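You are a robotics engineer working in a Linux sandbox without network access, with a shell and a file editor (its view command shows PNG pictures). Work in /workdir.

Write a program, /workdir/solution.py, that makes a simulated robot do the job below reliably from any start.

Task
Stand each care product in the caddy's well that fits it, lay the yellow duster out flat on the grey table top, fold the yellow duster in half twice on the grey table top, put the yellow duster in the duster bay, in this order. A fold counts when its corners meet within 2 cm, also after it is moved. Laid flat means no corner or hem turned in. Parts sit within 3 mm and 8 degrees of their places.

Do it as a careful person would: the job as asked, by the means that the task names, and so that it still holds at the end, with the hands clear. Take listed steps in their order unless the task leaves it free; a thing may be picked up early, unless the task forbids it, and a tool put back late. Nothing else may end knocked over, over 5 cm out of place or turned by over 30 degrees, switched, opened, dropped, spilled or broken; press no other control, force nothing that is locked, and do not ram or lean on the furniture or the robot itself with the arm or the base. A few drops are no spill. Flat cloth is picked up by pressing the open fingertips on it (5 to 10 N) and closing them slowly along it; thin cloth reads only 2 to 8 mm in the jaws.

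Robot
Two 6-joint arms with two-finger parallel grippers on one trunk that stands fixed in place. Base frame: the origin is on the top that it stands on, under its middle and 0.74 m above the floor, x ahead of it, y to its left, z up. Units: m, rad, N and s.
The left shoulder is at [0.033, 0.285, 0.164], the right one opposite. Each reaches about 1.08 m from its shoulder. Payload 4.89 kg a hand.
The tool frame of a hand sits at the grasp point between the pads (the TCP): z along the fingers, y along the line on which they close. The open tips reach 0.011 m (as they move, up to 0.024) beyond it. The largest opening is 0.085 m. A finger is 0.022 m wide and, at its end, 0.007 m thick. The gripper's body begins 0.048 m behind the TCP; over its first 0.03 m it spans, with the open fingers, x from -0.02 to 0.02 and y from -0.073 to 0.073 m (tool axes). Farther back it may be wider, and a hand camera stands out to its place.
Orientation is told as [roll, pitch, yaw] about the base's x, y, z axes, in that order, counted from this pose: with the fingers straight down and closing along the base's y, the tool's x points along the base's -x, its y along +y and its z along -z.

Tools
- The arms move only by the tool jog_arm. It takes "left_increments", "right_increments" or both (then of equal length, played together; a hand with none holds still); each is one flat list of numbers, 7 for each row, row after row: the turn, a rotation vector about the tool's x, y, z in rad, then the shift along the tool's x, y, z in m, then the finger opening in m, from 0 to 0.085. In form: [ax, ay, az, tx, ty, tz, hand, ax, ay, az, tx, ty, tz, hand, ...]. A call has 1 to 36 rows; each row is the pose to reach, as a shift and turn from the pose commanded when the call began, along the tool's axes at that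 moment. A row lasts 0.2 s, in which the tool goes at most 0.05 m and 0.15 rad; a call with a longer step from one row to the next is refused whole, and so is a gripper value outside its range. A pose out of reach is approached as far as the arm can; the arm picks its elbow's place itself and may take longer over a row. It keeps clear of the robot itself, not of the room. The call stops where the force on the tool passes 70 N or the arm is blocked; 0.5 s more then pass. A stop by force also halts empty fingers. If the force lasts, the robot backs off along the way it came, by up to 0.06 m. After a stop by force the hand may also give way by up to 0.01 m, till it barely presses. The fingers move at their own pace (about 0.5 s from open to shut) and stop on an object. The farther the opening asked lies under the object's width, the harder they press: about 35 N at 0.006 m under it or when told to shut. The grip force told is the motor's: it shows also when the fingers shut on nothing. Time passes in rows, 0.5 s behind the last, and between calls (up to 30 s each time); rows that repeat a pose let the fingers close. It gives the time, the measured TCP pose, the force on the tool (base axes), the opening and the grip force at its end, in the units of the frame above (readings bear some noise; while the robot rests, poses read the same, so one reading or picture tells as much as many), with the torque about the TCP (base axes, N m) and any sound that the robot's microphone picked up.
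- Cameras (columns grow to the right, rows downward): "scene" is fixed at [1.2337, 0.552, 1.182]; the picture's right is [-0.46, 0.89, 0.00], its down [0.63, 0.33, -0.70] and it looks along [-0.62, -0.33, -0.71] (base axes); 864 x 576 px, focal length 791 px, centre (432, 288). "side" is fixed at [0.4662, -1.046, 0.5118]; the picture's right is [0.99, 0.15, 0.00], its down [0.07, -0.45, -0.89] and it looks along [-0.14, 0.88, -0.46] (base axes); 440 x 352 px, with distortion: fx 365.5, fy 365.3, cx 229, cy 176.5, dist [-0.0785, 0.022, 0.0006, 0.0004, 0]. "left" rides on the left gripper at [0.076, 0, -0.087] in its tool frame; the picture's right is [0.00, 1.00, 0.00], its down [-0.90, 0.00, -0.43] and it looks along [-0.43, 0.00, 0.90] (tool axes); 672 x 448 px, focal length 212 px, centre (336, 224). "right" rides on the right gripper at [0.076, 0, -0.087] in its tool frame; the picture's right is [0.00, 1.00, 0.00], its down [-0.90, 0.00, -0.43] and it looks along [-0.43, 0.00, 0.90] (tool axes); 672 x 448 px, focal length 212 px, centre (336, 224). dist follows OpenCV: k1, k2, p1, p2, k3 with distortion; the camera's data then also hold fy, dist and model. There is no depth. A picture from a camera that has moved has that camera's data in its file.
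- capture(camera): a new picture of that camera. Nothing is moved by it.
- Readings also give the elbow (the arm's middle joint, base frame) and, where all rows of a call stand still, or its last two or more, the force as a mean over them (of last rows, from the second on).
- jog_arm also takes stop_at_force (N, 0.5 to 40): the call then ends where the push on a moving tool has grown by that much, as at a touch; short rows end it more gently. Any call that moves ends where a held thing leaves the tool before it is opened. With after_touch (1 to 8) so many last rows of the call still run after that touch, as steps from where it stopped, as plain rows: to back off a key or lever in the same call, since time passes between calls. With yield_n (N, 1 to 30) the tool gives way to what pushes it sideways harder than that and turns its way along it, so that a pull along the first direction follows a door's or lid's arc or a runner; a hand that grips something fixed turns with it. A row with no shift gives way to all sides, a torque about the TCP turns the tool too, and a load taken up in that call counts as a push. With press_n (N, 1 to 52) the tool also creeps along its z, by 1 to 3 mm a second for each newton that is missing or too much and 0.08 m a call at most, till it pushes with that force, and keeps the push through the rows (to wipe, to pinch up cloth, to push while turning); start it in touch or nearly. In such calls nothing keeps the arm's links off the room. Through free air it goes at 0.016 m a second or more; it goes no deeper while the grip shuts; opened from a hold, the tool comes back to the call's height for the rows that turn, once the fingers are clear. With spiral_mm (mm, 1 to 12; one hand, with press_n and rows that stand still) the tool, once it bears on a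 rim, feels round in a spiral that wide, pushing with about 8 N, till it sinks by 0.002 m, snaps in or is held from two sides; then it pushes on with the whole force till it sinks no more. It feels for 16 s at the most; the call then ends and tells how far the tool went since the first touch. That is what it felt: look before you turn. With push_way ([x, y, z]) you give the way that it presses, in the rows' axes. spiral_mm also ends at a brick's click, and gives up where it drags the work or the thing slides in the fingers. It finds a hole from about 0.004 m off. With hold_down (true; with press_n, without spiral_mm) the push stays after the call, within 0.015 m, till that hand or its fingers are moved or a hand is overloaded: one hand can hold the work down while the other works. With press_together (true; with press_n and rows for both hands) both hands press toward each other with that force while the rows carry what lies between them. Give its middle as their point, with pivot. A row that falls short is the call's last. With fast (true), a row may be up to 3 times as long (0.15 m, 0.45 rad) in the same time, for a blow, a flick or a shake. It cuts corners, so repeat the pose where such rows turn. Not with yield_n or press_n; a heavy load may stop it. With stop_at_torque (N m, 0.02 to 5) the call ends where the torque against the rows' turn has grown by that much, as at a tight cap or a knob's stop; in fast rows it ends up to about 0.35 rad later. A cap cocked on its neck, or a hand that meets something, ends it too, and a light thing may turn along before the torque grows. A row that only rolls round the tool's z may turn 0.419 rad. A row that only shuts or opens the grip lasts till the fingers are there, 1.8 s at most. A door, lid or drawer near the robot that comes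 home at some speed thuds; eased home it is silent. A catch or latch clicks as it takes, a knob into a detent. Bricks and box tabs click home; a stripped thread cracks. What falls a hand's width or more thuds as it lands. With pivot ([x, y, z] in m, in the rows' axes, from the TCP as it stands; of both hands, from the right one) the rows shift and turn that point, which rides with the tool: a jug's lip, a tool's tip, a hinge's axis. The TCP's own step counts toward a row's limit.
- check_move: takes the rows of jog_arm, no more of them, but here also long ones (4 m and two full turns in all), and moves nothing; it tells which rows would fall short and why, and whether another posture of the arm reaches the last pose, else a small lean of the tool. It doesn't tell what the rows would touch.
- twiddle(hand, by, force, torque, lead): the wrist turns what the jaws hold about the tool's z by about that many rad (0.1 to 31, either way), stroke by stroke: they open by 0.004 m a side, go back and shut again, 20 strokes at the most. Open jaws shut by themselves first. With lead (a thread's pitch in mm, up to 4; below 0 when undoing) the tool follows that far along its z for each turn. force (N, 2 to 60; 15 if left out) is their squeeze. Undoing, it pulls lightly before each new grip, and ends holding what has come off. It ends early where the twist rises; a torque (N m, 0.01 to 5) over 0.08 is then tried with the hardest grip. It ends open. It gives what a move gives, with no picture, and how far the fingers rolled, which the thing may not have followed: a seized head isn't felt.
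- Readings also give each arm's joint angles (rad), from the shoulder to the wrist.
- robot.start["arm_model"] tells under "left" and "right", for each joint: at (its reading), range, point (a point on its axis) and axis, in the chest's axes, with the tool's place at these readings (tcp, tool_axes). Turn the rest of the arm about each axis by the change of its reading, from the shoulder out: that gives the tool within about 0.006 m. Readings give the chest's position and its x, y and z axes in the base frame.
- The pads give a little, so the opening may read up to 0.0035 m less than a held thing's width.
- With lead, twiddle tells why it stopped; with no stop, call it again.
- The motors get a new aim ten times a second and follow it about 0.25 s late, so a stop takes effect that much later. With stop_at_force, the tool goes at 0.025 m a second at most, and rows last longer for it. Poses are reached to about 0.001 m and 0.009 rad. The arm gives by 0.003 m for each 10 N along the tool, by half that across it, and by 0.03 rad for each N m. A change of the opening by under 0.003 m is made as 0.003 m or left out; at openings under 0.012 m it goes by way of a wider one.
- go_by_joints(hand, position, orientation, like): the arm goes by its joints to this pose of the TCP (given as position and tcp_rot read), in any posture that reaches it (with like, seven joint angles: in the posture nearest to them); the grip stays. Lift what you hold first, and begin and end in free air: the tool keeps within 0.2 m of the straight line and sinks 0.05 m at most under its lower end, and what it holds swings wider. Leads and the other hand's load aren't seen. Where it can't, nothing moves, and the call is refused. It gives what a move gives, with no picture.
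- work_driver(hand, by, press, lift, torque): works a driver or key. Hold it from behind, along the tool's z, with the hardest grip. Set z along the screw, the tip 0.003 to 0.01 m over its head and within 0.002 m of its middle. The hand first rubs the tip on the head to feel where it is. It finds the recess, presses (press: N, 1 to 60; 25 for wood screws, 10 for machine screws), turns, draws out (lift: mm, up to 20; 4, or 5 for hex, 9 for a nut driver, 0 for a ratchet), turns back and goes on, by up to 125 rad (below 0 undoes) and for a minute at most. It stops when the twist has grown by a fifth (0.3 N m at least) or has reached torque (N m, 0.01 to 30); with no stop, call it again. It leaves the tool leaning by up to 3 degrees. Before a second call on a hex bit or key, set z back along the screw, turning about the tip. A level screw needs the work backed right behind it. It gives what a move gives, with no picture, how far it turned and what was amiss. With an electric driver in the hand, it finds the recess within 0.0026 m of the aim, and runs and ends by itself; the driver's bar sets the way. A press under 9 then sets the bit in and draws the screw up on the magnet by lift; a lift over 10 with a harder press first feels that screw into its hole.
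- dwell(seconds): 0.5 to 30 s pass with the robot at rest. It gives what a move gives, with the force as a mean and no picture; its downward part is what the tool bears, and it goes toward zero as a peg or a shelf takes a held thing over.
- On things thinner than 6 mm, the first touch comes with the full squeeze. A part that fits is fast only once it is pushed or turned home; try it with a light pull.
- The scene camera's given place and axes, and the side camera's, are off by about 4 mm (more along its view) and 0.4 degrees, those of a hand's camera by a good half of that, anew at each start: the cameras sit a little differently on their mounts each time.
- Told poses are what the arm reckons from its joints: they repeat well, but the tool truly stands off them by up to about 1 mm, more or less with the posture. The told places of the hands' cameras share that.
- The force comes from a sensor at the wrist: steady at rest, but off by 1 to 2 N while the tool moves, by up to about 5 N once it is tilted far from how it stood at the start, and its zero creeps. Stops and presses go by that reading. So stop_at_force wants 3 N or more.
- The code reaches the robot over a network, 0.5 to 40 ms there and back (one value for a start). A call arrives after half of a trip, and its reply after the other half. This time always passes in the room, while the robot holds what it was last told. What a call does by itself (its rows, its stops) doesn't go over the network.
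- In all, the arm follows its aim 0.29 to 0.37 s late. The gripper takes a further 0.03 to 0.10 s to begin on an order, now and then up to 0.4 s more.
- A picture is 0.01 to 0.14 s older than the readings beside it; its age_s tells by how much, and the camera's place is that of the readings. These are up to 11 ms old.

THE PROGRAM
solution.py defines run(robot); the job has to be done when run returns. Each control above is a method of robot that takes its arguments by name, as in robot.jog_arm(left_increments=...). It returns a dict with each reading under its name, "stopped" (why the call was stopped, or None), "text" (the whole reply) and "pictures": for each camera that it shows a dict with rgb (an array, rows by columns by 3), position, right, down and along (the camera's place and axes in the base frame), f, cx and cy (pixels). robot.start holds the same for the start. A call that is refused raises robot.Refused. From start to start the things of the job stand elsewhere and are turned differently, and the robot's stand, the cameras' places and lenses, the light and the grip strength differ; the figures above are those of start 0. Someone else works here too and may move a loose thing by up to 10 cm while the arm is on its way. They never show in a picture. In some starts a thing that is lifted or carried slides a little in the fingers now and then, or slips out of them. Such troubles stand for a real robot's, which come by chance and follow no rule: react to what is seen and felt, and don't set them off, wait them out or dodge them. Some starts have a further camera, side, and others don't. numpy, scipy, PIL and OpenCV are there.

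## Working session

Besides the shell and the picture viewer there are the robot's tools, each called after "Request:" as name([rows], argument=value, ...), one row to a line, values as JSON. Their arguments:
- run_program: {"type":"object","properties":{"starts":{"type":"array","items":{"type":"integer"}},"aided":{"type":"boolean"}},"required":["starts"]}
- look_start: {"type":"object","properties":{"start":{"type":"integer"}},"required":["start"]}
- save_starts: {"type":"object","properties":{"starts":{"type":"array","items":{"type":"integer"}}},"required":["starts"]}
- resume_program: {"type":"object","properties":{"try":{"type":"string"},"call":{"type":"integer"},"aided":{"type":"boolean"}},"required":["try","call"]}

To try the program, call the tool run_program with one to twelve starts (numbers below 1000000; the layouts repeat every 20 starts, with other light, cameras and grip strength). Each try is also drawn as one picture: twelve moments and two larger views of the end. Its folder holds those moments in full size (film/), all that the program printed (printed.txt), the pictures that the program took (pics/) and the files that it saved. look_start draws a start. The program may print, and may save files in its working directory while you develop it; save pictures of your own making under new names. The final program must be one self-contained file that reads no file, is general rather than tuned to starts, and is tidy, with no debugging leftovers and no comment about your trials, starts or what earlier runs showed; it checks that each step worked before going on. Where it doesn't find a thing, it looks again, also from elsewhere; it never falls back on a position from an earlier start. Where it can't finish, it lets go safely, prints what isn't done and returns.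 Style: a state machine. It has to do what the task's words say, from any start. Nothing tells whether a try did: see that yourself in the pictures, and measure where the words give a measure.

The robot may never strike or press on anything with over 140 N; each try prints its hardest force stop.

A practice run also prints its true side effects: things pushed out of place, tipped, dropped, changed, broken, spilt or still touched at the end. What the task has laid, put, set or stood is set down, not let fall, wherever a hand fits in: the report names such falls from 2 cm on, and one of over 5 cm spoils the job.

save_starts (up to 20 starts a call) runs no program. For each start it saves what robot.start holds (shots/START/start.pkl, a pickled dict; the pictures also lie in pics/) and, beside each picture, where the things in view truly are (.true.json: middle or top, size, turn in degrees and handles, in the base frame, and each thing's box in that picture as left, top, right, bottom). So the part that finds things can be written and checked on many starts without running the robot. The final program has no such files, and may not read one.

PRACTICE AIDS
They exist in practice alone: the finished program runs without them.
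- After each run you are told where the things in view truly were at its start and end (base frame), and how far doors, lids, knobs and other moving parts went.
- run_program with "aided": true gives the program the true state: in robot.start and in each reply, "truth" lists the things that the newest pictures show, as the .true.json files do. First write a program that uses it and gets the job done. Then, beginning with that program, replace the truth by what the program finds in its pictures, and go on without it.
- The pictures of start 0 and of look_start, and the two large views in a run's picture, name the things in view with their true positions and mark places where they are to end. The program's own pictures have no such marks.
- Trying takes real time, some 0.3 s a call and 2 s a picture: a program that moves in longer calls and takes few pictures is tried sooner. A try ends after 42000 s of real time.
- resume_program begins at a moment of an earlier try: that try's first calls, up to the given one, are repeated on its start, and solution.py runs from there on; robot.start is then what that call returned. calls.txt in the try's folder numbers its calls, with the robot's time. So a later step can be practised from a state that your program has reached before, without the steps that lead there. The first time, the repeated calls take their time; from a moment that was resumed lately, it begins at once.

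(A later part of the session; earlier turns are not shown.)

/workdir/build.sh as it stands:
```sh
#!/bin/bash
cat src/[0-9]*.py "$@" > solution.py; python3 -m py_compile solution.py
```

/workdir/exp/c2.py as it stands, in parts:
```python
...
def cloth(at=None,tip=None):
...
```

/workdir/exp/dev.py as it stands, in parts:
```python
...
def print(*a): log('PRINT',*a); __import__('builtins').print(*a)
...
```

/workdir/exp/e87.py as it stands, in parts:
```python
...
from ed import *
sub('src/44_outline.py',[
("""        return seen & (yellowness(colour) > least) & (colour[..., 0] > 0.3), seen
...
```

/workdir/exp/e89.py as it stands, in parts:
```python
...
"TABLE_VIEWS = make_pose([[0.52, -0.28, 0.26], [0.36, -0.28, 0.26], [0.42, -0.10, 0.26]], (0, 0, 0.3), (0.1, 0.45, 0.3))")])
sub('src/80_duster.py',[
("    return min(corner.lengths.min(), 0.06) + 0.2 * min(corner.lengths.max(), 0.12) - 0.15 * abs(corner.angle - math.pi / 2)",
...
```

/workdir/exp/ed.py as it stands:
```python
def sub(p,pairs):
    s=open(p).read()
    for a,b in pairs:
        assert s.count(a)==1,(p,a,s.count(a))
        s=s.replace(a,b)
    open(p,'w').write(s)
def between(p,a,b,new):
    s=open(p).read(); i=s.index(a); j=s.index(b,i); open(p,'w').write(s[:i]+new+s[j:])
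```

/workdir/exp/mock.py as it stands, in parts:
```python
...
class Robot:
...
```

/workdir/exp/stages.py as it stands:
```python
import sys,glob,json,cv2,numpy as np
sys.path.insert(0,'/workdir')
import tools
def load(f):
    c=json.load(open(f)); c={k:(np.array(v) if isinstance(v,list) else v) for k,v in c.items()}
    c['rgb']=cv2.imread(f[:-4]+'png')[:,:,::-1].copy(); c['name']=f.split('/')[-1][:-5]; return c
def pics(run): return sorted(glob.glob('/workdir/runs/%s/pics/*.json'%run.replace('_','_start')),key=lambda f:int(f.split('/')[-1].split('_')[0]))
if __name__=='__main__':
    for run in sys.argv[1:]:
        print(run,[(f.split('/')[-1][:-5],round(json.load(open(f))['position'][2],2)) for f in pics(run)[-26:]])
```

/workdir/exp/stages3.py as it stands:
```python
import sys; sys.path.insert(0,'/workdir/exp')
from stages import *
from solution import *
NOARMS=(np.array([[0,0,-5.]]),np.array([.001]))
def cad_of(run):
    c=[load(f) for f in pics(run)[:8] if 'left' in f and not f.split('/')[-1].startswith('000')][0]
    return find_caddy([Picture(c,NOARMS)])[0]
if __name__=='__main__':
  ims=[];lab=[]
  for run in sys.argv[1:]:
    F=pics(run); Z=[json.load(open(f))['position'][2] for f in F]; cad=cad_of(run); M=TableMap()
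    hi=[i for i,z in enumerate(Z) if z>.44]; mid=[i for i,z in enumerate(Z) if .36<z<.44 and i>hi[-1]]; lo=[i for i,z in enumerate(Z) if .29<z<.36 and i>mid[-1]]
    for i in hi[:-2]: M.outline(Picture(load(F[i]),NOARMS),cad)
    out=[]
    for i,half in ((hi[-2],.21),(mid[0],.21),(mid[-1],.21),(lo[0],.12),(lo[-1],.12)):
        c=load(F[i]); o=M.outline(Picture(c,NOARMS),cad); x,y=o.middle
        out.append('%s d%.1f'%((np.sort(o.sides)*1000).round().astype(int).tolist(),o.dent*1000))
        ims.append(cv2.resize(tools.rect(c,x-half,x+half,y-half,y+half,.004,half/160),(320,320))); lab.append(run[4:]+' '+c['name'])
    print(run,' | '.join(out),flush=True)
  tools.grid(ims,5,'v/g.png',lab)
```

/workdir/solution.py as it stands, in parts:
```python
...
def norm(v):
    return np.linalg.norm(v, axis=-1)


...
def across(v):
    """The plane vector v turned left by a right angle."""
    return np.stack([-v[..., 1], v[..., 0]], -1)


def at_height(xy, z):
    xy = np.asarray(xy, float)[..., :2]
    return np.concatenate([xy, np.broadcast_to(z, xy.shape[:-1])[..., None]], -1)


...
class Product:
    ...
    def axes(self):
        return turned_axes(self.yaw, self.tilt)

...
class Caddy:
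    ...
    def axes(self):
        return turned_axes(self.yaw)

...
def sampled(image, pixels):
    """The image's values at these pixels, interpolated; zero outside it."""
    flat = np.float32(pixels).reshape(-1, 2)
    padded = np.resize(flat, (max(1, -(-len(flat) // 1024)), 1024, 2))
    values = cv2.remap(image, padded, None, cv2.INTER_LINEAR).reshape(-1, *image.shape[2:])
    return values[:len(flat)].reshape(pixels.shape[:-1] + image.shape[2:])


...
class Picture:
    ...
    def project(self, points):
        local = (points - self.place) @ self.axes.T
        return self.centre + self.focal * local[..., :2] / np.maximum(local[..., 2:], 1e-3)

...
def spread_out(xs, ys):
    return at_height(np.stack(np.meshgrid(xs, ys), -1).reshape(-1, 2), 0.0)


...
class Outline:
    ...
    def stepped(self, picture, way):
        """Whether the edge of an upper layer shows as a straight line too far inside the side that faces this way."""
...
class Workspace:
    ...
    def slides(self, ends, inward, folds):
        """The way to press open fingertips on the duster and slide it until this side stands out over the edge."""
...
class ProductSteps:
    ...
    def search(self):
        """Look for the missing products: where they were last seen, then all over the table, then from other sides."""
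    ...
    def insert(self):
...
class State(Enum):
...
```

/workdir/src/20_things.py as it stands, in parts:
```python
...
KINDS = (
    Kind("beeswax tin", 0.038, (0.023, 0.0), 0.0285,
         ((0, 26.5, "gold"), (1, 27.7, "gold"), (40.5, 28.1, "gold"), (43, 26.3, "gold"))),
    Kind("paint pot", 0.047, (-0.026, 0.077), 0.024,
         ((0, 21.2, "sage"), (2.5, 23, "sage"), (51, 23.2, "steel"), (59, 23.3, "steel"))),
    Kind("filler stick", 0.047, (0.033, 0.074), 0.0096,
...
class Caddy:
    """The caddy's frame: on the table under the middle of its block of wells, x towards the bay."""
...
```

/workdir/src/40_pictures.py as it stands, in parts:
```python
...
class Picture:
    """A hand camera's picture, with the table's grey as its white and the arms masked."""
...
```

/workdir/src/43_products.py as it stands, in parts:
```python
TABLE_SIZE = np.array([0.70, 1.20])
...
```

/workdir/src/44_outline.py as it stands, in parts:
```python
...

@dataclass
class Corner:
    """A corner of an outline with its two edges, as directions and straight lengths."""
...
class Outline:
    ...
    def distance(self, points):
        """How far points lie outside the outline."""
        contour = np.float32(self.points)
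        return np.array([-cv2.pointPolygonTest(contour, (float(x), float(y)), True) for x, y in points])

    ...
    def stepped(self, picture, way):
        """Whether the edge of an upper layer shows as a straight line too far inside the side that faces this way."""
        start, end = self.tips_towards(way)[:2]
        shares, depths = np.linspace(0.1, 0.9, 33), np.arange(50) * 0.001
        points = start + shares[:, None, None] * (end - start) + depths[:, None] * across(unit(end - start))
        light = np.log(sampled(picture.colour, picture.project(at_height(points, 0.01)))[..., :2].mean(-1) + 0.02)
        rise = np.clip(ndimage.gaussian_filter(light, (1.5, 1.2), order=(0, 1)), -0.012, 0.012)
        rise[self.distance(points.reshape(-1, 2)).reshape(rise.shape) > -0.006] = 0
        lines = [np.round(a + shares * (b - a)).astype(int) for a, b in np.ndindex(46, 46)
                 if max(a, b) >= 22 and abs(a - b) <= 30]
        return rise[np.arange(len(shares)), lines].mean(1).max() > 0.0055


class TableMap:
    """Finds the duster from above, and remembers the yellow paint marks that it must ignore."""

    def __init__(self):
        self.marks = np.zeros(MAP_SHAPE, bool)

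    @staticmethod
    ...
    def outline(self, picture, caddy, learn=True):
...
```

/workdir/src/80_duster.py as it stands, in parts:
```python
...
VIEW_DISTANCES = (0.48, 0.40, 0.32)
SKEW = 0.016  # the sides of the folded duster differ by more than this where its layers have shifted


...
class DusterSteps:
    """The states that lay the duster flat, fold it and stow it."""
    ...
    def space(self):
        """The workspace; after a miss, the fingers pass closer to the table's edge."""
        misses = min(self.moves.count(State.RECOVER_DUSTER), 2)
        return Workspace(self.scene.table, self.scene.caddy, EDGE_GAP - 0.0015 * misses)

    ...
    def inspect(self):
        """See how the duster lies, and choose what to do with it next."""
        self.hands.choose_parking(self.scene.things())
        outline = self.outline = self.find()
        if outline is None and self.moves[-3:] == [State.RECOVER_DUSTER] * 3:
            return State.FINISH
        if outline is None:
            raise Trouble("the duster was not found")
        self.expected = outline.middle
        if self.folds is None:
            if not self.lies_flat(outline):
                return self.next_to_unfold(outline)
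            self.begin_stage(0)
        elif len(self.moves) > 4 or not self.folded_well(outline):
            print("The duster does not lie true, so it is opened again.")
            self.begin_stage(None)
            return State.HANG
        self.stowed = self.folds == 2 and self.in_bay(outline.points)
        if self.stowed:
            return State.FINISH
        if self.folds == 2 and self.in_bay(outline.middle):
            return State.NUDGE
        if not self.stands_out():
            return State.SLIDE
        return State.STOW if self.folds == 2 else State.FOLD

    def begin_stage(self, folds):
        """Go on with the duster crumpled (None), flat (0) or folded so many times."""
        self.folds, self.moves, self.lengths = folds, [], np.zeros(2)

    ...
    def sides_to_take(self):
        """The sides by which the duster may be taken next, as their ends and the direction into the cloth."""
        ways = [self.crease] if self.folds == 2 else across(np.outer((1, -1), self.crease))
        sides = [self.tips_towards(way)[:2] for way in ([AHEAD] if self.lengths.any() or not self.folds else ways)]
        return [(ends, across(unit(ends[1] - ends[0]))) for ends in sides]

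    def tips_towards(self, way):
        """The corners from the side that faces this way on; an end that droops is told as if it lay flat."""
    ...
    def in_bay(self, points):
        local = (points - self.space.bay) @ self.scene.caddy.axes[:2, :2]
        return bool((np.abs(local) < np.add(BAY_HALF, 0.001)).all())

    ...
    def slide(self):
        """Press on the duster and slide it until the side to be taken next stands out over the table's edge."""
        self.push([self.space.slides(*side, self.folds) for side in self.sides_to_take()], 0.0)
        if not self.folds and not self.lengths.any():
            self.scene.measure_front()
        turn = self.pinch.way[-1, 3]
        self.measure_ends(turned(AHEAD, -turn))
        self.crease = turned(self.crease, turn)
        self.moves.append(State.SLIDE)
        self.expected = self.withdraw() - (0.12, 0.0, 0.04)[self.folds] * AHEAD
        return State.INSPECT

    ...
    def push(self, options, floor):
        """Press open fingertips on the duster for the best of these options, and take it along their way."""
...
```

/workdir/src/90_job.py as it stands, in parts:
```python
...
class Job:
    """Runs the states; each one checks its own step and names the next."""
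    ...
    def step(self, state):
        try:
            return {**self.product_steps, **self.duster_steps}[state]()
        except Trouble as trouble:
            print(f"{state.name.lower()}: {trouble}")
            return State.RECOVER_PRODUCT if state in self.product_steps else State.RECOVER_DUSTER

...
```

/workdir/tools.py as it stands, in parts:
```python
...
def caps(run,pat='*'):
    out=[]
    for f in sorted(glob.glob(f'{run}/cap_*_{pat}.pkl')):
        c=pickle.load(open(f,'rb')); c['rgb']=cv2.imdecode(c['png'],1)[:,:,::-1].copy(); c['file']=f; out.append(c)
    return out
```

View /workdir/v/g.png

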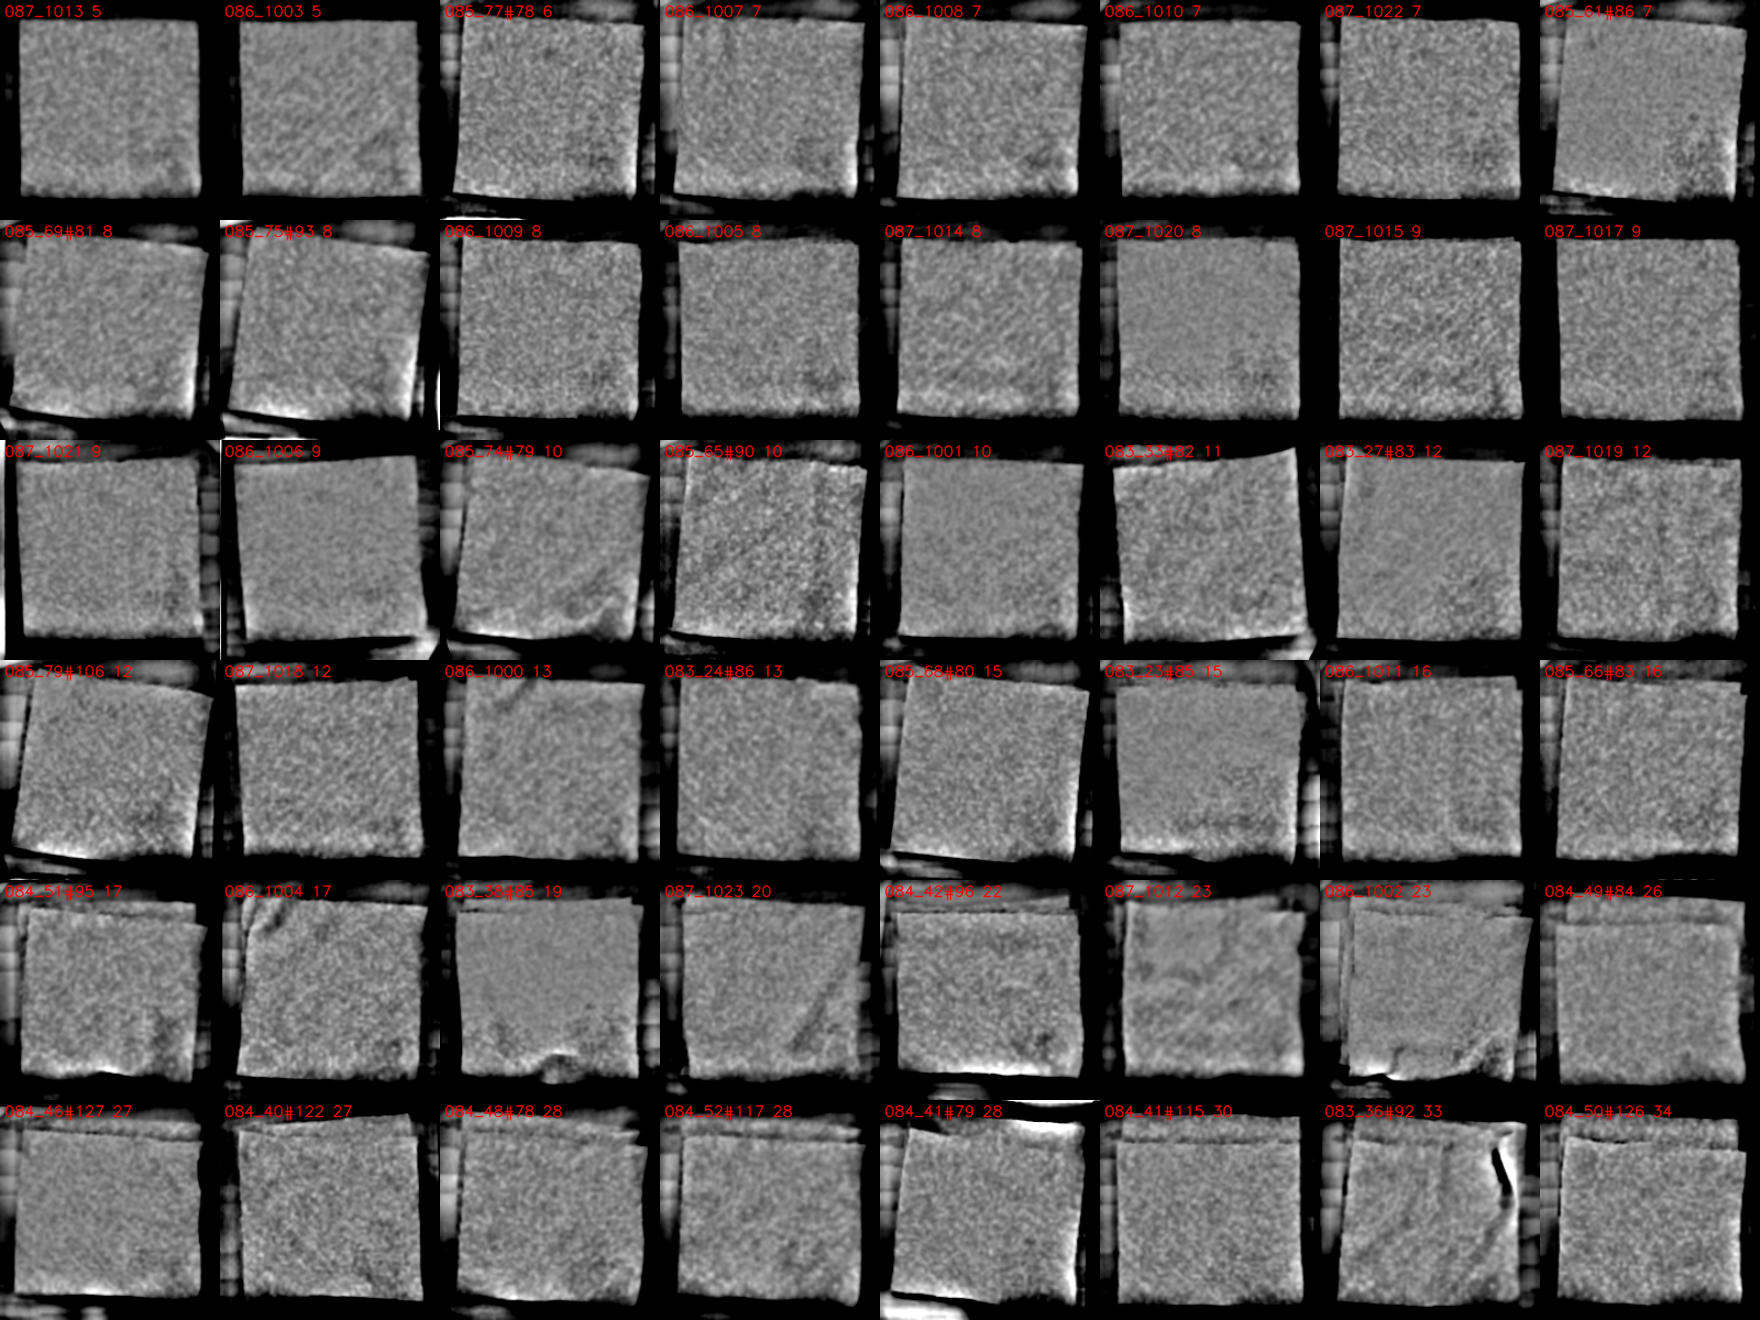

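```bash
cd /workdir && cat > exp/hand.py <<'E'
import sys; sys.path.insert(0,'/workdir'); sys.path.insert(0,'/workdir/exp')
import glob,re,pickle,io,contextlib,numpy as np
from solution import *
with contextlib.redirect_stdout(io.StringIO()):
    import res086,res087
R={'near':[],'far':[]}
for k,c in {**res086.C,**res087.C}.items():
    c=np.array(c); R['near' if c[:,0].mean()<.42 else 'far'].append((str(k),round(norm(c[:,None]-c).max()*1e3,1)))
for run in sorted(glob.glob('runs/085_start*')):
    L=open(run+'/log.txt').read().split('\n'); last=None; caps=[]
    for l in L:
        if ' STATE ' in l and l.split()[-1]!='INSPECT': last=l.split()[-1]
        m=re.search(r'cap (\d+) \w+ inspect',l)
        if m: cap=int(m[1])
        if 'FOLDED? 2' in l: caps.append((last,cap))
    out=[]
    for last,n in caps:
        c=pickle.load(open(glob.glob(run+'/cap_%03d_*'%n)[0],'rb')); t=c['truth']['yellow duster']
        tc=np.array(t['own_corners']); g=round(norm(tc[:,None]-tc).max()*1e3,1); out.append((last,g))
        if last=='STOW': R['near' if tc[:,0].mean()<t['middle'][0] else 'far'].append((run[-2:],g)); out.append('near' if tc[:,0].mean()<t['middle'][0] else 'far')
    print(run,out)
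for k,v in R.items(): print(k,len(v),np.median([g for _,g in v]),sorted(v,key=lambda x:x[1]))
for n,g,cad,p,o in pickle.load(open('exp/bay4.pkl','rb')):
    cells=np.arange(-.11,.11,.001)
    pts=o.middle+spread_out(cells,cells)[:,:2]
    Lg=np.log(sampled(p.colour,p.project(at_height(pts,.01)))[:,:2].mean(-1)+.02).reshape(220,220)
    ins=cv2.erode(cv2.fillPoly(np.zeros((220,220),'u1'),[np.int32((o.points-o.middle+.11)*1000)[:,::-1]],1),np.ones((15,15),'u1'))>0
    sm=lambda s:ndimage.gaussian_filter(Lg*ins,s)/np.maximum(ndimage.gaussian_filter(ins*1.,s),1e-3)
    Rr=np.abs(sm(2.5)-sm(6))[ins]
    print('%-12s gap %4.1f ptp %4.1f dent %4.1f step %-5s rough %.3f'%(n,g*1e3,np.ptp(o.sides)*1e3,o.dent*1e3,o.stepped(p,-cad.axes[:2,1]),Rr.max()))
E
python exp/hand.py; ls exp | tr '\n' ' '
```

```text
CAP base0.py bay.pkl bay3.pkl bay3.py bay4.pkl bay4.py baystats.py baystats2.py c1.py c2.py cdev.py d62.py dev.py e1.py e2.py e3.py e4.py e5.py e86.py e87.py e88.py e89.py ed.py f1.py f2.py foldlog.py gaps.py hand.py m1.py m2.py mk_states.py mock.py mock2.py mounts.pkl out.sh queue.txt res.py res086.py res087.py stages.py stages2.py stages3.py states_008.pkl story.py stow2.py t_arch.py t_arch2.py t_b18.py t_bay.py t_cadgeo.py t_cal.py t_cloth.py t_col.py t_cover.py t_cover2.py t_dbl.py t_edge.py t_edge2.py t_edge3.py t_elbow.py t_f1.py t_f2.py t_find.py t_fitpairs.py t_flat.py t_flip.py t_fo.py t_front.py t_gap.py t_held.py t_held2.py t_held3.py t_heldlog.py t_hue.py t_l72.py t_lean.py t_ly2.py t_lying.py t_notch.py t_pairs.py t_plan.py t_ply.py t_policy.py t_prof.py t_prof2.py t_prof3.py t_rake.py t_review.py t_route.py t_short.py t_slides.py t_st.py t_st2.py t_step.py t_stow.py t_table.py t_tip.py t_two.py t_ways.py t_x5.py unf.py unf2.py v8.py x1.py x10.py x11.py x12.py x13.py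 x14.py x15.py x16.py x17.py x18.py x19.py x2.py x20.py x21.py x22.py x3.py x4.py x5.py x6.py x7.py x8.py x9.py xlib.py Traceback (most recent call last):
  File "/workdir/exp/hand.py", line 20, in <module>
    if last=='STOW': R['near' if tc[:,0].mean()<t['middle'][0] else 'far'].append((run[-2:],g)); out.append('near' if tc[:,0].mean()<t['middle'][0] else 'far')
                                                ~^^^^^^^^^^
KeyError: 'middle'
```

```bash
cd /workdir && sed -i "s/t\['middle'\]\[0\]/caddy_of(run).to_base((*BAY_MIDDLE,0))[0]/g; s/^from solution import \*/from t_prof import caddy_of\nfrom solution import */" exp/hand.py && python exp/hand.py; cat exp/t_slides.py; cat exp/t_stow.py; cat exp/t_fo.py; sed -n 1,60p exp/mock2.py
```

```text
runs/085_start61 [('FOLD', np.float64(5.4)), ('SLIDE', np.float64(5.1)), ('STOW', np.float64(7.3)), 'far']
runs/085_start62 []
runs/085_start65 [('FOLD', np.float64(11.4)), ('SLIDE', np.float64(10.7)), ('STOW', np.float64(10.3)), 'far']
runs/085_start66 [('FOLD', np.float64(9.9)), ('SLIDE', np.float64(9.9)), ('STOW', np.float64(16.4)), 'far']
runs/085_start68 [('FOLD', np.float64(14.2)), ('SLIDE', np.float64(14.2)), ('STOW', np.float64(14.6)), 'far']
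runs/085_start69 [('FOLD', np.float64(9.1)), ('SLIDE', np.float64(9.1)), ('STOW', np.float64(7.5)), 'far']
runs/085_start71 []
runs/085_start72 []
runs/085_start74 [('FOLD', np.float64(9.8)), ('SLIDE', np.float64(11.2)), ('STOW', np.float64(9.7)), 'near']
runs/085_start75 [('FOLD', np.float64(9.0)), ('SLIDE', np.float64(9.1)), ('STOW', np.float64(7.7)), 'near', ('NUDGE', np.float64(8.4))]
runs/085_start77 [('FOLD', np.float64(7.3)), ('SLIDE', np.float64(8.1)), ('STOW', np.float64(6.2)), 'far', ('NUDGE', np.float64(6.2))]
runs/085_start79 [('FOLD', np.float64(12.7)), ('SLIDE', np.float64(12.1)), ('STOW', np.float64(12.2)), 'near']
near 10 12.45 [('1008', np.float64(6.8)), ('75', np.float64(7.7)), ('74', np.float64(9.7)), ('1001', np.float64(10.5)), ('79', np.float64(12.2)), ('1000', np.float64(12.7)), ('1004', np.float64(17.2)), ('1023', np.float64(20.2)), ('1002', np.float64(23.3)), ('1016', np.float64(58.8))]
far 23 8.2 [('1013', np.float64(5.1)), ('1003', np.float64(5.4)), ('77', np.float64(6.2)), ('1007', np.float64(6.7)), ('1010', np.float64(7.0)), ('1022', np.float64(7.1)), ('61', np.float64(7.3)), ('69', np.float64(7.5)), ('1005', np.float64(8.1)), ('1009', np.float64(8.1)), ('1014', np.float64(8.2)), ('1020', np.float64(8.2)), ('1015', np.float64(8.8)), ('1017', np.float64(8.8)), ('1021', np.float64(9.0)), ('1006', np.float64(9.1)), ('65', np.float64(10.3)), ('1019', np.float64(12.0)), ('1018', np.float64(12.4)), ('68', np.float64(14.6)), ('1011', np.float64(16.2)), ('66', np.float64(16.4)), ('1012', np.float64(22.8))]
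087_1013     gap  5.1 ptp  4.0 dent  5.7 step False rough 0.045
086_1003     gap  5.4 ptp  4.4 dent  6.1 step False rough 0.044
085_77#78    gap  6.2 ptp  4.9 dent  3.9 step False rough 0.184
086_1007     gap  6.7 ptp  9.3 dent  6.5 step False rough 0.087
086_1008     gap  6.8 ptp  8.6 dent  3.9 step False rough 0.097
086_1010     gap  7.0 ptp  2.0 dent  4.6 step False rough 0.063
087_1022     gap  7.1 ptp  6.0 dent  4.2 step False rough 0.051
085_61#86    gap  7.3 ptp  1.9 dent  6.4 step False rough 0.101
085_69#81    gap  7.5 ptp  7.5 dent  5.4 step False rough 0.156
085_75#93    gap  7.7 ptp  7.8 dent  5.1 step False rough 0.220
086_1009     gap  8.1 ptp  4.2 dent  5.0 step False rough 0.062
086_1005     gap  8.1 ptp 10.7 dent  5.4 step False rough 0.056
087_1014     gap  8.2 ptp  5.0 dent  5.1 step False rough 0.072
087_1020     gap  8.2 ptp 11.2 dent  5.9 step False rough 0.049
087_1015     gap  8.8 ptp  5.5 dent  5.0 step False rough 0.051
087_1017     gap  8.8 ptp  3.5 dent  4.2 step False rough 0.041
087_1021     gap  9.0 ptp  7.8 dent  4.3 step False rough 0.049
086_1006     gap  9.1 ptp  3.3 dent  5.3 step False rough 0.121
085_74#79    gap  9.7 ptp  8.2 dent  6.8 step False rough 0.205
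085_65#90    gap 10.3 ptp  5.2 dent  4.7 step False rough 0.162
086_1001     gap 10.5 ptp  3.0 dent  4.3 step False rough 0.052
083_33#82    gap 11.0 ptp  6.5 dent  6.9 step False rough 0.192
083_27#83    gap 11.5 ptp  2.7 dent  5.3 step False rough 0.082
087_1019     gap 12.0 ptp  7.5 dent  4.6 step False rough 0.044
085_79#106   gap 12.2 ptp  2.6 dent  5.0 step False rough 0.188
087_1018     gap 12.4 ptp  6.1 dent  4.7 step False rough 0.073
086_1000     gap 12.7 ptp  2.5 dent  4.9 step False rough 0.044
083_24#86    gap 13.2 ptp  4.6 dent  6.7 step False rough 0.060
085_68#80    gap 14.6 ptp  2.4 dent  5.3 step False rough 0.162
083_23#85    gap 14.6 ptp 15.5 dent 11.8 step False rough 0.207
086_1011     gap 16.2 ptp  8.4 dent  9.1 step False rough 0.057
085_66#83    gap 16.4 ptp  7.4 dent  7.1 step False rough 0.053
084_51#95    gap 16.7 ptp 18.8 dent 12.5 step True  rough 0.102
086_1004     gap 17.2 ptp  3.9 dent  6.4 step False rough 0.073
083_38#85    gap 18.8 ptp 13.8 dent 10.2 step False rough 0.063
087_1023     gap 20.2 ptp 10.6 dent  3.9 step False rough 0.059
084_42#96    gap 22.4 ptp 25.7 dent  9.2 step False rough 0.093
087_1012     gap 22.8 ptp  8.6 dent 10.4 step False rough 0.076
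086_1002     gap 23.3 ptp 18.7 dent  7.3 step False rough 0.258
084_49#84    gap 25.8 ptp 16.6 dent  8.8 step True  rough 0.056
084_46#127   gap 27.0 ptp 14.3 dent  4.7 step True  rough 0.062
084_40#122   gap 27.0 ptp 14.6 dent  7.3 step True  rough 0.095
084_48#78    gap 27.7 ptp 11.9 dent  8.3 step True  rough 0.231
084_52#117   gap 27.8 ptp  4.9 dent  5.6 step True  rough 0.082
084_41#79    gap 28.2 ptp  7.4 dent  5.1 step True  rough 0.383
084_41#115   gap 30.4 ptp 13.3 dent  4.9 step True  rough 0.056
083_36#92    gap 32.8 ptp 20.9 dent  5.3 step False rough 0.349
084_50#126   gap 34.3 ptp  8.5 dent  7.1 step True  rough 0.061
084_46#77    gap 42.0 ptp 47.5 dent 13.8 step False rough 0.409
087_1016     gap 58.8 ptp  9.1 dent  5.9 step False rough 0.432
084_40#86    gap 84.3 ptp 38.7 dent 35.8 step True  rough 0.422
import sys; sys.path.insert(0,'/workdir')
from vt import *
for r in sorted(glob.glob('runs/004_start*')):
    last={}
    for f in sorted(glob.glob(r+'/cap_*.pkl')):
        tag=f.split('cap_')[1][4:-4]
        if not tag.startswith(('gripped','above')): continue
        c=pickle.load(open(f,'rb')); t=c['tag'].split(' ',1)
        if c['cam']=='scene': continue
        k=[k for k in KINDS if k.name==t[1]][0]; T=c['truth'][NAMES[k.name]]; pose=c['poses'][c['cam']]
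        loc=(np.array(T['centre'])-pose[:3])@turned_axes(pose[3])
        if t[0]=='gripped': last[k]=loc
        elif k in last and (norm(loc-last[k])>.002 or T['tilt']>2): print(r[5:],k.name,(loc-last[k])*1000,T['tilt'],'pitch %.2f'%pose[4])
exec(open('exp/t_tip.py').read().split("def tip(")[0])
for run in sorted(glob.glob('runs/08[0-9]_*')+glob.glob('runs/09[0-9]_*')):
    fs=sorted(glob.glob(run+'/cap_*.pkl'))
    for i,f in enumerate(fs):
        if 'stow_laid' in f and i+1<len(fs) and 'inspect' in fs[i+1]:
            c=pickle.load(open(fs[i+1],'rb')); c['rgb']=cv2.imdecode(c['png'],1)[:,:,::-1].copy()
            cad=caddy_of(run); o=TableMap().outline(pic(c),cad); b=cad.to_base((*BAY_MIDDLE,0))
            fr=o.frame_towards(np.array([0,1.]))-b[:2]; tc=np.array(c['truth']['yellow duster']['own_corners'])-b
            print(fs[i+1][5:-12],'frame',(fr*1000).round().astype(int).tolist(),'corners',(tc*1000).round().astype(int).tolist(),'gap',round(norm(tc[:,None]-tc).max()*1000),c['truth']['yellow duster']['top_z'])
import sys; K=sys.argv[1:]
for k in K:
  sys.argv[1:]=[k]; exec(open('/workdir/exp/t_ways.py').read().replace("    print(k,m","    0 and print(k,m"))
  for LAST_BOW in (.7,.6,.5,.4,.3):
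    out=[]
    for y in np.arange(.06,-.22,-.02):
        d.outline=rect(np.array([d.space.front-.135,y]),(.33,.165)); t,p=show(d.fold_over); out.append('%5.2f'%y if p else '  .  ')
    print(k,'left %.2f'%d.space.left,LAST_BOW,' '.join(out),flush=True)
exec(open('/workdir/exp/mock.py').read().split("for c in cs:")[0])
rb.pic=cs[-1]; TRUTH.update(cs[-1]['truth']); DusterSteps.changed=lambda *a:0; Scene.measure_front=lambda s:0; du.moves=[State.SMOOTH]; sc.table[1,0]=.6
if 'true_gap' in globals(): true_gap=lambda f:0
for m,size in (((.38,0),(.326,.326)),((.457,0),(.326,.326)),((.38,0),(.165,.326)),((.457,-.01),(.326,.165)),((.38,0),(.17,.165)),((.532,.02),(.17,.165)),(sc.caddy.to_base((*BAY_MIDDLE,0))[:2],(.165,.165))):
    DusterSteps.find=lambda s:rect(m,size); st=JOB.step(State.INSPECT); print(st,st is not State.FINISH and JOB.step(st),du.folds,du.crease,du.expected)
```

```bash
cd /workdir && python - <<'E'
import sys; sys.path.insert(0,'exp')
from ed import sub
sub('src/44_outline.py',[("""        light = np.log(sampled(picture.colour, picture.project(at_height(points, 0.01)))[..., :2].mean(-1) + 0.02)
        rise = np.clip(ndimage.gaussian_filter(light, (1.5, 1.2), order=(0, 1)), -0.012, 0.012)
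""","""        rise = np.clip(ndimage.gaussian_filter(cloth_light(picture, points), (1.5, 1.2), order=(0, 1)), -0.012, 0.012)
"""),("""        return rise[np.arange(len(shares)), lines].mean(1).max() > 0.0055
""","""        return rise[np.arange(len(shares)), lines].mean(1).max() > 0.0055

    def darkest_crease(self, picture):
        \"\"\"How sharp the sharpest shadow on the cloth is; a corner that is turned up casts one.\"\"\"
        steps = np.arange(-0.18, 0.18, 0.002)
        points = self.middle + spread_out(steps, steps)[:, :2]
        creases = ndimage.gaussian_laplace(cloth_light(picture, points).reshape(len(steps), -1), 2)
        return creases.ravel()[self.distance(points) < -0.015].max(initial=0.0)
"""),("""@dataclass
class Corner:""","""def cloth_light(picture, points):
    \"\"\"The logarithm of the brightness of folded cloth at these points.\"\"\"
    return np.log(sampled(picture.colour, picture.project(at_height(points, 0.01)))[..., :2].mean(-1) + 0.02)


@dataclass
class Corner:""")])
E
./build.sh; cat > exp/crease.py <<'E'
import sys; sys.path.insert(0,'/workdir/exp'); import pickle,time
from stages3 import *
if sys.argv[1]=='bay':
  for n,g,cad,p,o in pickle.load(open('exp/bay4.pkl','rb')):
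    t=time.time(); print('%-12s gap %4.1f crease %.4f'%(n,g*1e3,o.darkest_crease(p)),'%.2f'%(time.time()-t))
else:
  for run in ['086_%d'%k for k in range(1000,1012)]+['087_%d'%k for k in range(1012,1024)]:
    F=pics(run); Z=[json.load(open(f))['position'][2] for f in F]; cad=cad_of(run); M=TableMap()
    hi=[i for i,z in enumerate(Z) if z>.44]; mid=[i for i,z in enumerate(Z) if .36<z<.44 and i>hi[-1]]; lo=[i for i,z in enumerate(Z) if .29<z<.36 and i>mid[-1]]
    for i in hi[-5:-2]: M.outline(Picture(load(F[i]),NOARMS),cad)
    out=[]
    for i in hi[-2:]+mid+lo:
        p=Picture(load(F[i]),NOARMS); o=M.outline(p,cad); out.append('%.4f/%4.1f'%(o.darkest_crease(p),o.dent*1e3))
    print(run,*out,flush=True)
E
python exp/crease.py bay > /tmp/a.txt & python exp/crease.py all; wait; cat /tmp/a.txt
```

```text
086_1000 0.0081/ 4.0 0.0064/ 4.8 0.0076/ 5.6 0.0085/ 4.5 0.0085/ 2.8 0.0078/ 3.3 0.0072/ 4.9
086_1001 0.0057/ 5.6 0.0059/ 8.5 0.0075/ 4.5 0.0113/ 6.3 0.0092/ 4.4 0.0070/ 3.8 0.0068/ 4.3
086_1002 0.0065/ 8.4 0.0066/12.9 0.0073/ 4.0 0.0103/ 3.1 0.0100/ 6.4 0.0082/ 6.1 0.0105/ 7.3
086_1003 0.0067/ 8.9 0.0068/ 2.8 0.0096/ 4.0 0.0083/ 2.7 0.0107/ 3.7 0.0114/ 3.8 0.0066/ 6.1
086_1004 0.0077/ 4.6 0.0094/ 5.1 0.0096/ 4.6 0.0126/ 4.9 0.0121/ 4.3 0.0079/ 3.6 0.0157/ 6.4
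086_1005 0.0084/ 8.2 0.0079/ 8.6 0.0087/ 5.4 0.0104/11.9 0.0131/ 6.0 0.0125/ 6.4 0.0068/ 5.4
086_1006 0.0068/ 5.6 0.0073/11.5 0.0074/ 4.5 0.0091/ 4.7 0.0106/ 3.9 0.0109/ 4.6 0.0052/ 5.3
086_1007 0.0071/ 3.7 0.0073/15.3 0.0086/ 5.1 0.0073/ 4.5 0.0087/ 3.8 0.0098/ 3.3 0.0073/ 6.5
086_1008 0.0078/ 4.3 0.0100/ 2.9 0.0084/ 4.0 0.0117/ 4.3 0.0103/ 4.4 0.0094/ 3.5 0.0084/ 3.8 0.0086/ 3.9
086_1009 0.0060/ 4.9 0.0053/ 4.7 0.0069/ 3.7 0.0087/ 4.1 0.0093/ 5.3 0.0076/ 4.8 0.0074/ 5.0
086_1010 0.0067/ 4.3 0.0065/ 5.7 0.0075/ 3.9 0.0065/ 5.7 0.0082/ 3.4 0.0070/ 3.0 0.0083/ 4.6
086_1011 0.0054/ 5.3 0.0065/ 6.3 0.0063/ 5.1 0.0083/ 4.4 0.0083/ 6.5 0.0071/ 5.6 0.0062/ 9.1
087_1012 0.0071/ 6.0 0.0080/ 8.0 0.0081/ 4.4 0.0076/ 6.2 0.0082/ 4.3 0.0086/ 4.6 0.0078/10.4
087_1013 0.0092/ 4.1 0.0083/ 5.2 0.0099/ 3.1 0.0101/ 2.6 0.0085/ 4.0 0.0119/ 3.2 0.0058/ 5.7
087_1014 0.0063/ 9.1 0.0062/ 8.7 0.0093/ 5.2 0.0066/ 5.4 0.0080/ 3.3 0.0068/ 3.5 0.0076/ 5.1
087_1015 0.0083/ 4.6 0.0073/ 6.2 0.0083/ 3.4 0.0081/ 3.3 0.0085/ 3.5 0.0096/ 6.0 0.0108/ 6.8 0.0084/ 5.0
087_1016 0.0052/ 5.1 0.0057/ 4.8 0.0078/ 4.4 0.0075/ 3.9 0.0070/ 4.2 0.0067/ 3.6 0.1310/ 5.9
087_1017 0.0070/ 3.1 0.0067/ 5.0 0.0089/ 3.6 0.0073/ 4.6 0.0079/ 3.4 0.0070/ 3.5 0.0065/ 4.2
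087_1018 0.0072/ 4.7 0.0073/ 4.3 0.0082/ 4.1 0.0081/ 4.7 0.0085/ 5.4 0.0082/ 6.3 0.0089/ 4.7
087_1019 0.0075/ 9.4 0.0084/ 5.5 0.0087/ 5.6 0.0098/ 4.9 0.0154/ 4.6 0.0124/ 4.9 0.0081/ 4.6
087_1020 0.0072/ 8.5 0.0068/ 9.0 0.0077/ 4.5 0.0068/ 5.1 0.0080/ 6.7 0.0072/ 6.9 0.0075/ 5.9
087_1021 0.0066/ 5.3 0.0069/ 5.8 0.0069/ 5.8 0.0086/ 4.2 0.0089/ 3.6 0.0086/ 3.6 0.0067/ 4.3
087_1022 0.0086/ 8.0 0.0069/ 5.6 0.0088/ 1.9 0.0091/ 3.1 0.0100/ 3.8 0.0094/ 3.1 0.0065/ 4.2
087_1023 0.0067/ 5.6 0.0066/ 6.1 0.0078/ 4.7 0.0082/ 5.7 0.0113/ 3.4 0.0103/ 3.5 0.0084/ 3.9
087_1013     gap  5.1 crease 0.0058 0.08
086_1003     gap  5.4 crease 0.0066 0.07
085_77#78    gap  6.2 crease 0.0092 0.08
086_1007     gap  6.7 crease 0.0073 0.07
086_1008     gap  6.8 crease 0.0086 0.07
086_1010     gap  7.0 crease 0.0083 0.08
087_1022     gap  7.1 crease 0.0065 0.08
085_61#86    gap  7.3 crease 0.0070 0.09
085_69#81    gap  7.5 crease 0.0062 0.14
085_75#93    gap  7.7 crease 0.0078 0.08
086_1009     gap  8.1 crease 0.0074 0.07
086_1005     gap  8.1 crease 0.0068 0.08
087_1014     gap  8.2 crease 0.0076 0.07
087_1020     gap  8.2 crease 0.0075 0.08
087_1015     gap  8.8 crease 0.0084 0.08
087_1017     gap  8.8 crease 0.0065 0.08
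087_1021     gap  9.0 crease 0.0067 0.08
086_1006     gap  9.1 crease 0.0052 0.08
085_74#79    gap  9.7 crease 0.0065 0.08
085_65#90    gap 10.3 crease 0.0082 0.08
086_1001     gap 10.5 crease 0.0068 0.08
083_33#82    gap 11.0 crease 0.0067 0.08
083_27#83    gap 11.5 crease 0.0066 0.08
087_1019     gap 12.0 crease 0.0081 0.07
085_79#106   gap 12.2 crease 0.0081 0.08
087_1018     gap 12.4 crease 0.0089 0.07
086_1000     gap 12.7 crease 0.0072 0.08
083_24#86    gap 13.2 crease 0.0073 0.07
085_68#80    gap 14.6 crease 0.0071 0.08
083_23#85    gap 14.6 crease 0.0081 0.07
086_1011     gap 16.2 crease 0.0062 0.08
085_66#83    gap 16.4 crease 0.0066 0.08
084_51#95    gap 16.7 crease 0.0093 0.08
086_1004     gap 17.2 crease 0.0157 0.07
083_38#85    gap 18.8 crease 0.0153 0.07
087_1023     gap 20.2 crease 0.0084 0.07
084_42#96    gap 22.4 crease 0.0127 0.08
087_1012     gap 22.8 crease 0.0078 0.08
086_1002     gap 23.3 crease 0.0105 0.08
084_49#84    gap 25.8 crease 0.0086 0.09
084_46#127   gap 27.0 crease 0.0077 0.08
084_40#122   gap 27.0 crease 0.0096 0.08
084_48#78    gap 27.7 crease 0.0085 0.08
084_52#117   gap 27.8 crease 0.0111 0.08
084_41#79    gap 28.2 crease 0.0161 0.09
084_41#115   gap 30.4 crease 0.0091 0.09
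083_36#92    gap 32.8 crease 0.1035 0.09
084_50#126   gap 34.3 crease 0.0152 0.09
084_46#77    gap 42.0 crease 0.0446 0.09
087_1016     gap 58.8 crease 0.1310 0.08
084_40#86    gap 84.3 crease 0.0661 0.09
```

```bash
cd /workdir && python - <<'E'
import sys; sys.path.insert(0,'exp')
from ed import sub
sub('src/44_outline.py',[('''    def darkest_crease(self, picture):
        """How sharp the sharpest shadow on the cloth is; a corner that is turned up casts one."""
''','''    def turned_up(self, picture):
        """Whether a sharp shadow on the cloth tells of a corner or a ridge that stands up."""
'''),("""        return creases.ravel()[self.distance(points) < -0.015].max(initial=0.0)
""","""        return (creases.ravel()[self.distance(points) < -0.015] > 0.025).any()
""")])
sub('src/80_duster.py',[("""SKEW = 0.016  # the sides of the folded duster differ by more than this where its layers have shifted
""","""SKEW, NOTCH = 0.016, 0.0095  # a stowed duster that is further off a square has shifted layers
"""),("""        if self.folds == 2 and self.in_bay(outline.middle):
            stepped = State.NUDGE not in self.moves and outline.stepped(self.scene.recent[-1], -self.crease)
            if stepped or np.ptp(outline.sides) > SKEW:
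                return False
""","""        picture = self.scene.recent[-1]
        if self.folds and outline.turned_up(picture):
            return False
        if self.folds == 2 and self.in_bay(outline.middle):
            stepped = State.NUDGE not in self.moves and outline.stepped(picture, -self.crease)
            if stepped or np.ptp(outline.sides) > SKEW or outline.dent > NOTCH:
                return False
"""),('''        """The sides by which the duster may be taken next, as their ends and the direction into the cloth."""
        ways = [self.crease] if self.folds == 2 else across(np.outer((1, -1), self.crease))
''','''        """The sides by which the duster may be taken next, as their ends and the direction into the cloth.

        The first is best: the loose corners then pass along the outside of the curve into the bay, and stay taut.
        """
        ways = [self.crease] if self.folds == 2 else across(np.outer((-1, 1), self.crease))
'''),("""        self.push([self.space.slides(*side, self.folds) for side in self.sides_to_take()], 0.0)
""","""        options = [self.space.slides(*side, self.folds) for side in self.sides_to_take()]
        self.push([(cost + 10 * rank, pinches) for rank, (cost, pinches) in enumerate(options)], 0.0)
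""")])
E
./build.sh; python lint.py solution.py | tail -3; cat exp/mock.py; grep -n "recent" solution.py
```

```text
unused globals []
unused methods []
long lines []
import os,sys,glob,pickle,numpy as np,tools,cv2
os.makedirs('/tmp/mock_start4',exist_ok=True); os.chdir('/tmp/mock_start4'); os.system('rm -f *')
exec(compile(open('/workdir/solution.py').read(),'solution.py','exec'),globals())
class Robot:
    class Refused(Exception): pass
    def __init__(s,k):
        s.start=pickle.load(open(f'/workdir/shots/{k}/start.pkl','rb')); s.r={q:v for q,v in s.start.items() if q!='pictures'}; s.pic=None
    def jog_arm(s,**a):
        for h in HANDS:
            if h+'_increments' not in a: continue
            R=np.reshape(a[h+'_increments'],(-1,7)); assert 1<=len(R)<=36
            Q=np.vstack([np.zeros(7),R]); rot=Rotation.from_rotvec(Q[:,:3])
            assert norm(np.diff(Q[:,3:6],axis=0)).max()<=.05 and (rot[:-1].inv()*rot[1:]).magnitude().max()<=.15,(h,R)
            r,p,y=s.r[h+'_tcp_rot']; A=tool_axes(make_pose((0,0,0),y,p,r)); s.r[h+'_position']=s.r[h+'_position']+A@R[-1,3:6]
            s.r[h+'_tcp_rot']=Rotation.from_matrix(A@rot[-1].as_matrix()@FINGERS_DOWN).as_euler('ZYX')[::-1]; s.r[h+'_width']=max(R[-1,6],.002)
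        s.r['time']+=.5+.2*len(R); return dict(s.r,stopped=None)
    def capture(s,camera): return dict(s.r,stopped=None,pictures={camera:s.pic})
time.sleep=lambda t:None
rb=Robot(4); JOB=Job(rb); sc=JOB.scene; du=JOB.duster
cs=tools.caps('/workdir/runs/007_start4','look'); t=cs[0]['truth']['oak caddy']
sc.caddy=Caddy(at_height(np.array(t['centre'][:2])-(.105,0),0.),0.); top=sc.caddy.origin[:2]-(.03,.33); sc.table=np.array([top-TABLE_SIZE/2,top+TABLE_SIZE/2]); sc.seated=list(KINDS)
Job.step=lambda j,st:(D.update(state=st.name.lower()),log('STATE',st.name),_step(j,st))[2]
def rect(m,size):
    return Outline((np.abs(MAP-m)<np.array(size)/2).all(-1),np.zeros(MAP_SHAPE,bool))
for c in cs:
    rb.pic=c; TRUTH.update(c['truth']); st=JOB.step(State.INSPECT); print(st,JOB.step(st))
DusterSteps.changed=lambda *a:0
for k in range(6):
    du.outline=rect((.38,0),(.32,.32)); print(JOB.step(State.SPREAD))
du.outline=rect((.38,0),(.32,.32)); print(JOB.step(State.SMOOTH),JOB.step(State.SMOOTH));print(JOB.step(State.FOLD),du.crease,du.expected)
du.outline=rect((.38,0),(.16,.32)); print(JOB.step(State.FOLD),du.crease,du.expected)
du.outline=rect((.38,0),(.16,.16)); TRUTH['yellow duster']['own_corners']=[[.3,float(os.environ.get('SY',-1))*.08,.001*i] for i in range(4)]; 'views' in globals() and views(du); print(JOB.step(State.STOW),du.crease,du.expected,du.in_bay(rect(du.expected,(.16,.16))))
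du.outline=rect(du.expected,(.16,.16)); TRUTH['yellow duster']['own_corners']=[[.44-float(os.environ.get('SY',-1))*.08,.35,.001*i] for i in range(4)]; 'views' in globals() and views(du); JOB.finish()
1688:        self.recent = deque(maxlen=8)
1723:        self.recent.append(Picture(shot, joined(*map(whole, arms)), self.mounts[hand]))
1724:        return self.recent[-1]
1740:        picture, xs = self.recent[-1], self.table[1, 0] + np.arange(-0.015, 0.015, 0.0005)
1815:        for picture in reversed(self.recent):
1964:        earlier = [] if product.upright else list(scene.recent)[-2:]
2128:        scene.recent = deque(list(scene.recent)[-4:], maxlen=8)
2253:        picture = self.scene.recent[-1]
```

```bash
cd /workdir && cat > exp/mock3.py <<'E'
import sys; sys.path[:0]=['/workdir','/workdir/exp']
import stages3,json
exec(open('/workdir/exp/mock.py').read().split("rb=Robot(4)")[0])
runs=['086_%d'%k for k in range(1000,1012)]+['087_%d'%k for k in range(1012,1024)]
for run in runs[int(sys.argv[1])::2]:
    rb=Robot(4); JOB=Job(rb); sc=JOB.scene; du=JOB.duster
    F=stages3.pics(run); Z=[json.load(open(f))['position'][2] for f in F]; c=stages3.cad_of(run); sc.caddy=Caddy(c.origin,c.yaw)
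    top=np.array([.25,sc.caddy.origin[1]-.33]); sc.table=np.array([top-TABLE_SIZE/2,top+TABLE_SIZE/2]); sc.seated=list(KINDS); JOB.hands.table_front=sc.table[1,0]
    hi=[i for i,z in enumerate(Z) if z>.44]; mid=[i for i,z in enumerate(Z) if .36<z<.44 and i>hi[-1]]; lo=[i for i,z in enumerate(Z) if .29<z<.36 and i>mid[-1]]
    DusterSteps.changed=lambda *a:0
    def show(i):
        p=Picture(stages3.load(F[i]),stages3.NOARMS); sc.recent.append(p); o=du.map.outline(p,sc.caddy); du.find=lambda:o; rb.pic=p.shot
    for i in hi[-5:-2]: show(i)
    du.begin_stage(1); du.crease=np.array([1.,0]); show(mid[0]); a=JOB.step(State.INSPECT); b=JOB.step(a); cr=du.crease.round(2)
    du.begin_stage(2); du.crease=np.array([1.,0]); show(lo[0]); q=JOB.step(State.INSPECT)
    du.begin_stage(2); du.crease=sc.caddy.axes[:2,1]; show(lo[-1]); e=JOB.step(State.INSPECT)
    print(run,'front %.3f'%sc.table[1,0],a.name,b.name,'crease',cr,q.name,e.name,flush=True)
E
python exp/mock3.py 0 > /tmp/a.txt 2>&1 & python exp/mock3.py 1; wait; cat /tmp/a.txt
```

```text
086_1001 front 0.600 SLIDE INSPECT crease [-0.02  1.  ] SLIDE FINISH
086_1003 front 0.600 SLIDE INSPECT crease [-0.  1.] SLIDE FINISH
086_1005 front 0.600 SLIDE INSPECT crease [0. 1.] SLIDE FINISH
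086_1007 front 0.600 SLIDE INSPECT crease [-0.01  1.  ] SLIDE FINISH
086_1009 front 0.600 SLIDE INSPECT crease [-0.01  1.  ] SLIDE FINISH
086_1011 front 0.600 SLIDE INSPECT crease [-0.02  1.  ] SLIDE FINISH
087_1013 front 0.600 SLIDE INSPECT crease [-0.01  1.  ] SLIDE FINISH
087_1015 front 0.600 SLIDE INSPECT crease [-0.01  1.  ] SLIDE FINISH
087_1017 front 0.600 SLIDE INSPECT crease [0. 1.] SLIDE FINISH
087_1019 front 0.600 SLIDE INSPECT crease [-0.01  1.  ] SLIDE FINISH
087_1021 front 0.600 SLIDE INSPECT crease [0. 1.] SLIDE FINISH
087_1023 front 0.600 SLIDE INSPECT crease [-0.03  1.  ] SLIDE FINISH
086_1000 front 0.600 SLIDE INSPECT crease [-0.01  1.  ] SLIDE FINISH
The duster does not lie true, so it is opened again.
086_1002 front 0.600 SLIDE INSPECT crease [-0.05  1.  ] SLIDE HANG
086_1004 front 0.600 SLIDE INSPECT crease [-0.01  1.  ] SLIDE FINISH
086_1006 front 0.600 SLIDE INSPECT crease [0.01 1.  ] SLIDE FINISH
086_1008 front 0.600 SLIDE INSPECT crease [-0.03  1.  ] SLIDE FINISH
086_1010 front 0.600 SLIDE INSPECT crease [-0.02  1.  ] SLIDE FINISH
The duster does not lie true, so it is opened again.
087_1012 front 0.600 SLIDE INSPECT crease [-0.03  1.  ] SLIDE HANG
087_1014 front 0.600 SLIDE INSPECT crease [-0.02  1.  ] SLIDE FINISH
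The duster does not lie true, so it is opened again.
087_1016 front 0.600 SLIDE INSPECT crease [-0.02  1.  ] SLIDE HANG
087_1018 front 0.600 SLIDE INSPECT crease [-0.01  1.  ] SLIDE FINISH
087_1020 front 0.600 SLIDE INSPECT crease [-0.02  1.  ] SLIDE FINISH
087_1022 front 0.600 SLIDE INSPECT crease [-0.03  1.  ] SLIDE FINISH
```

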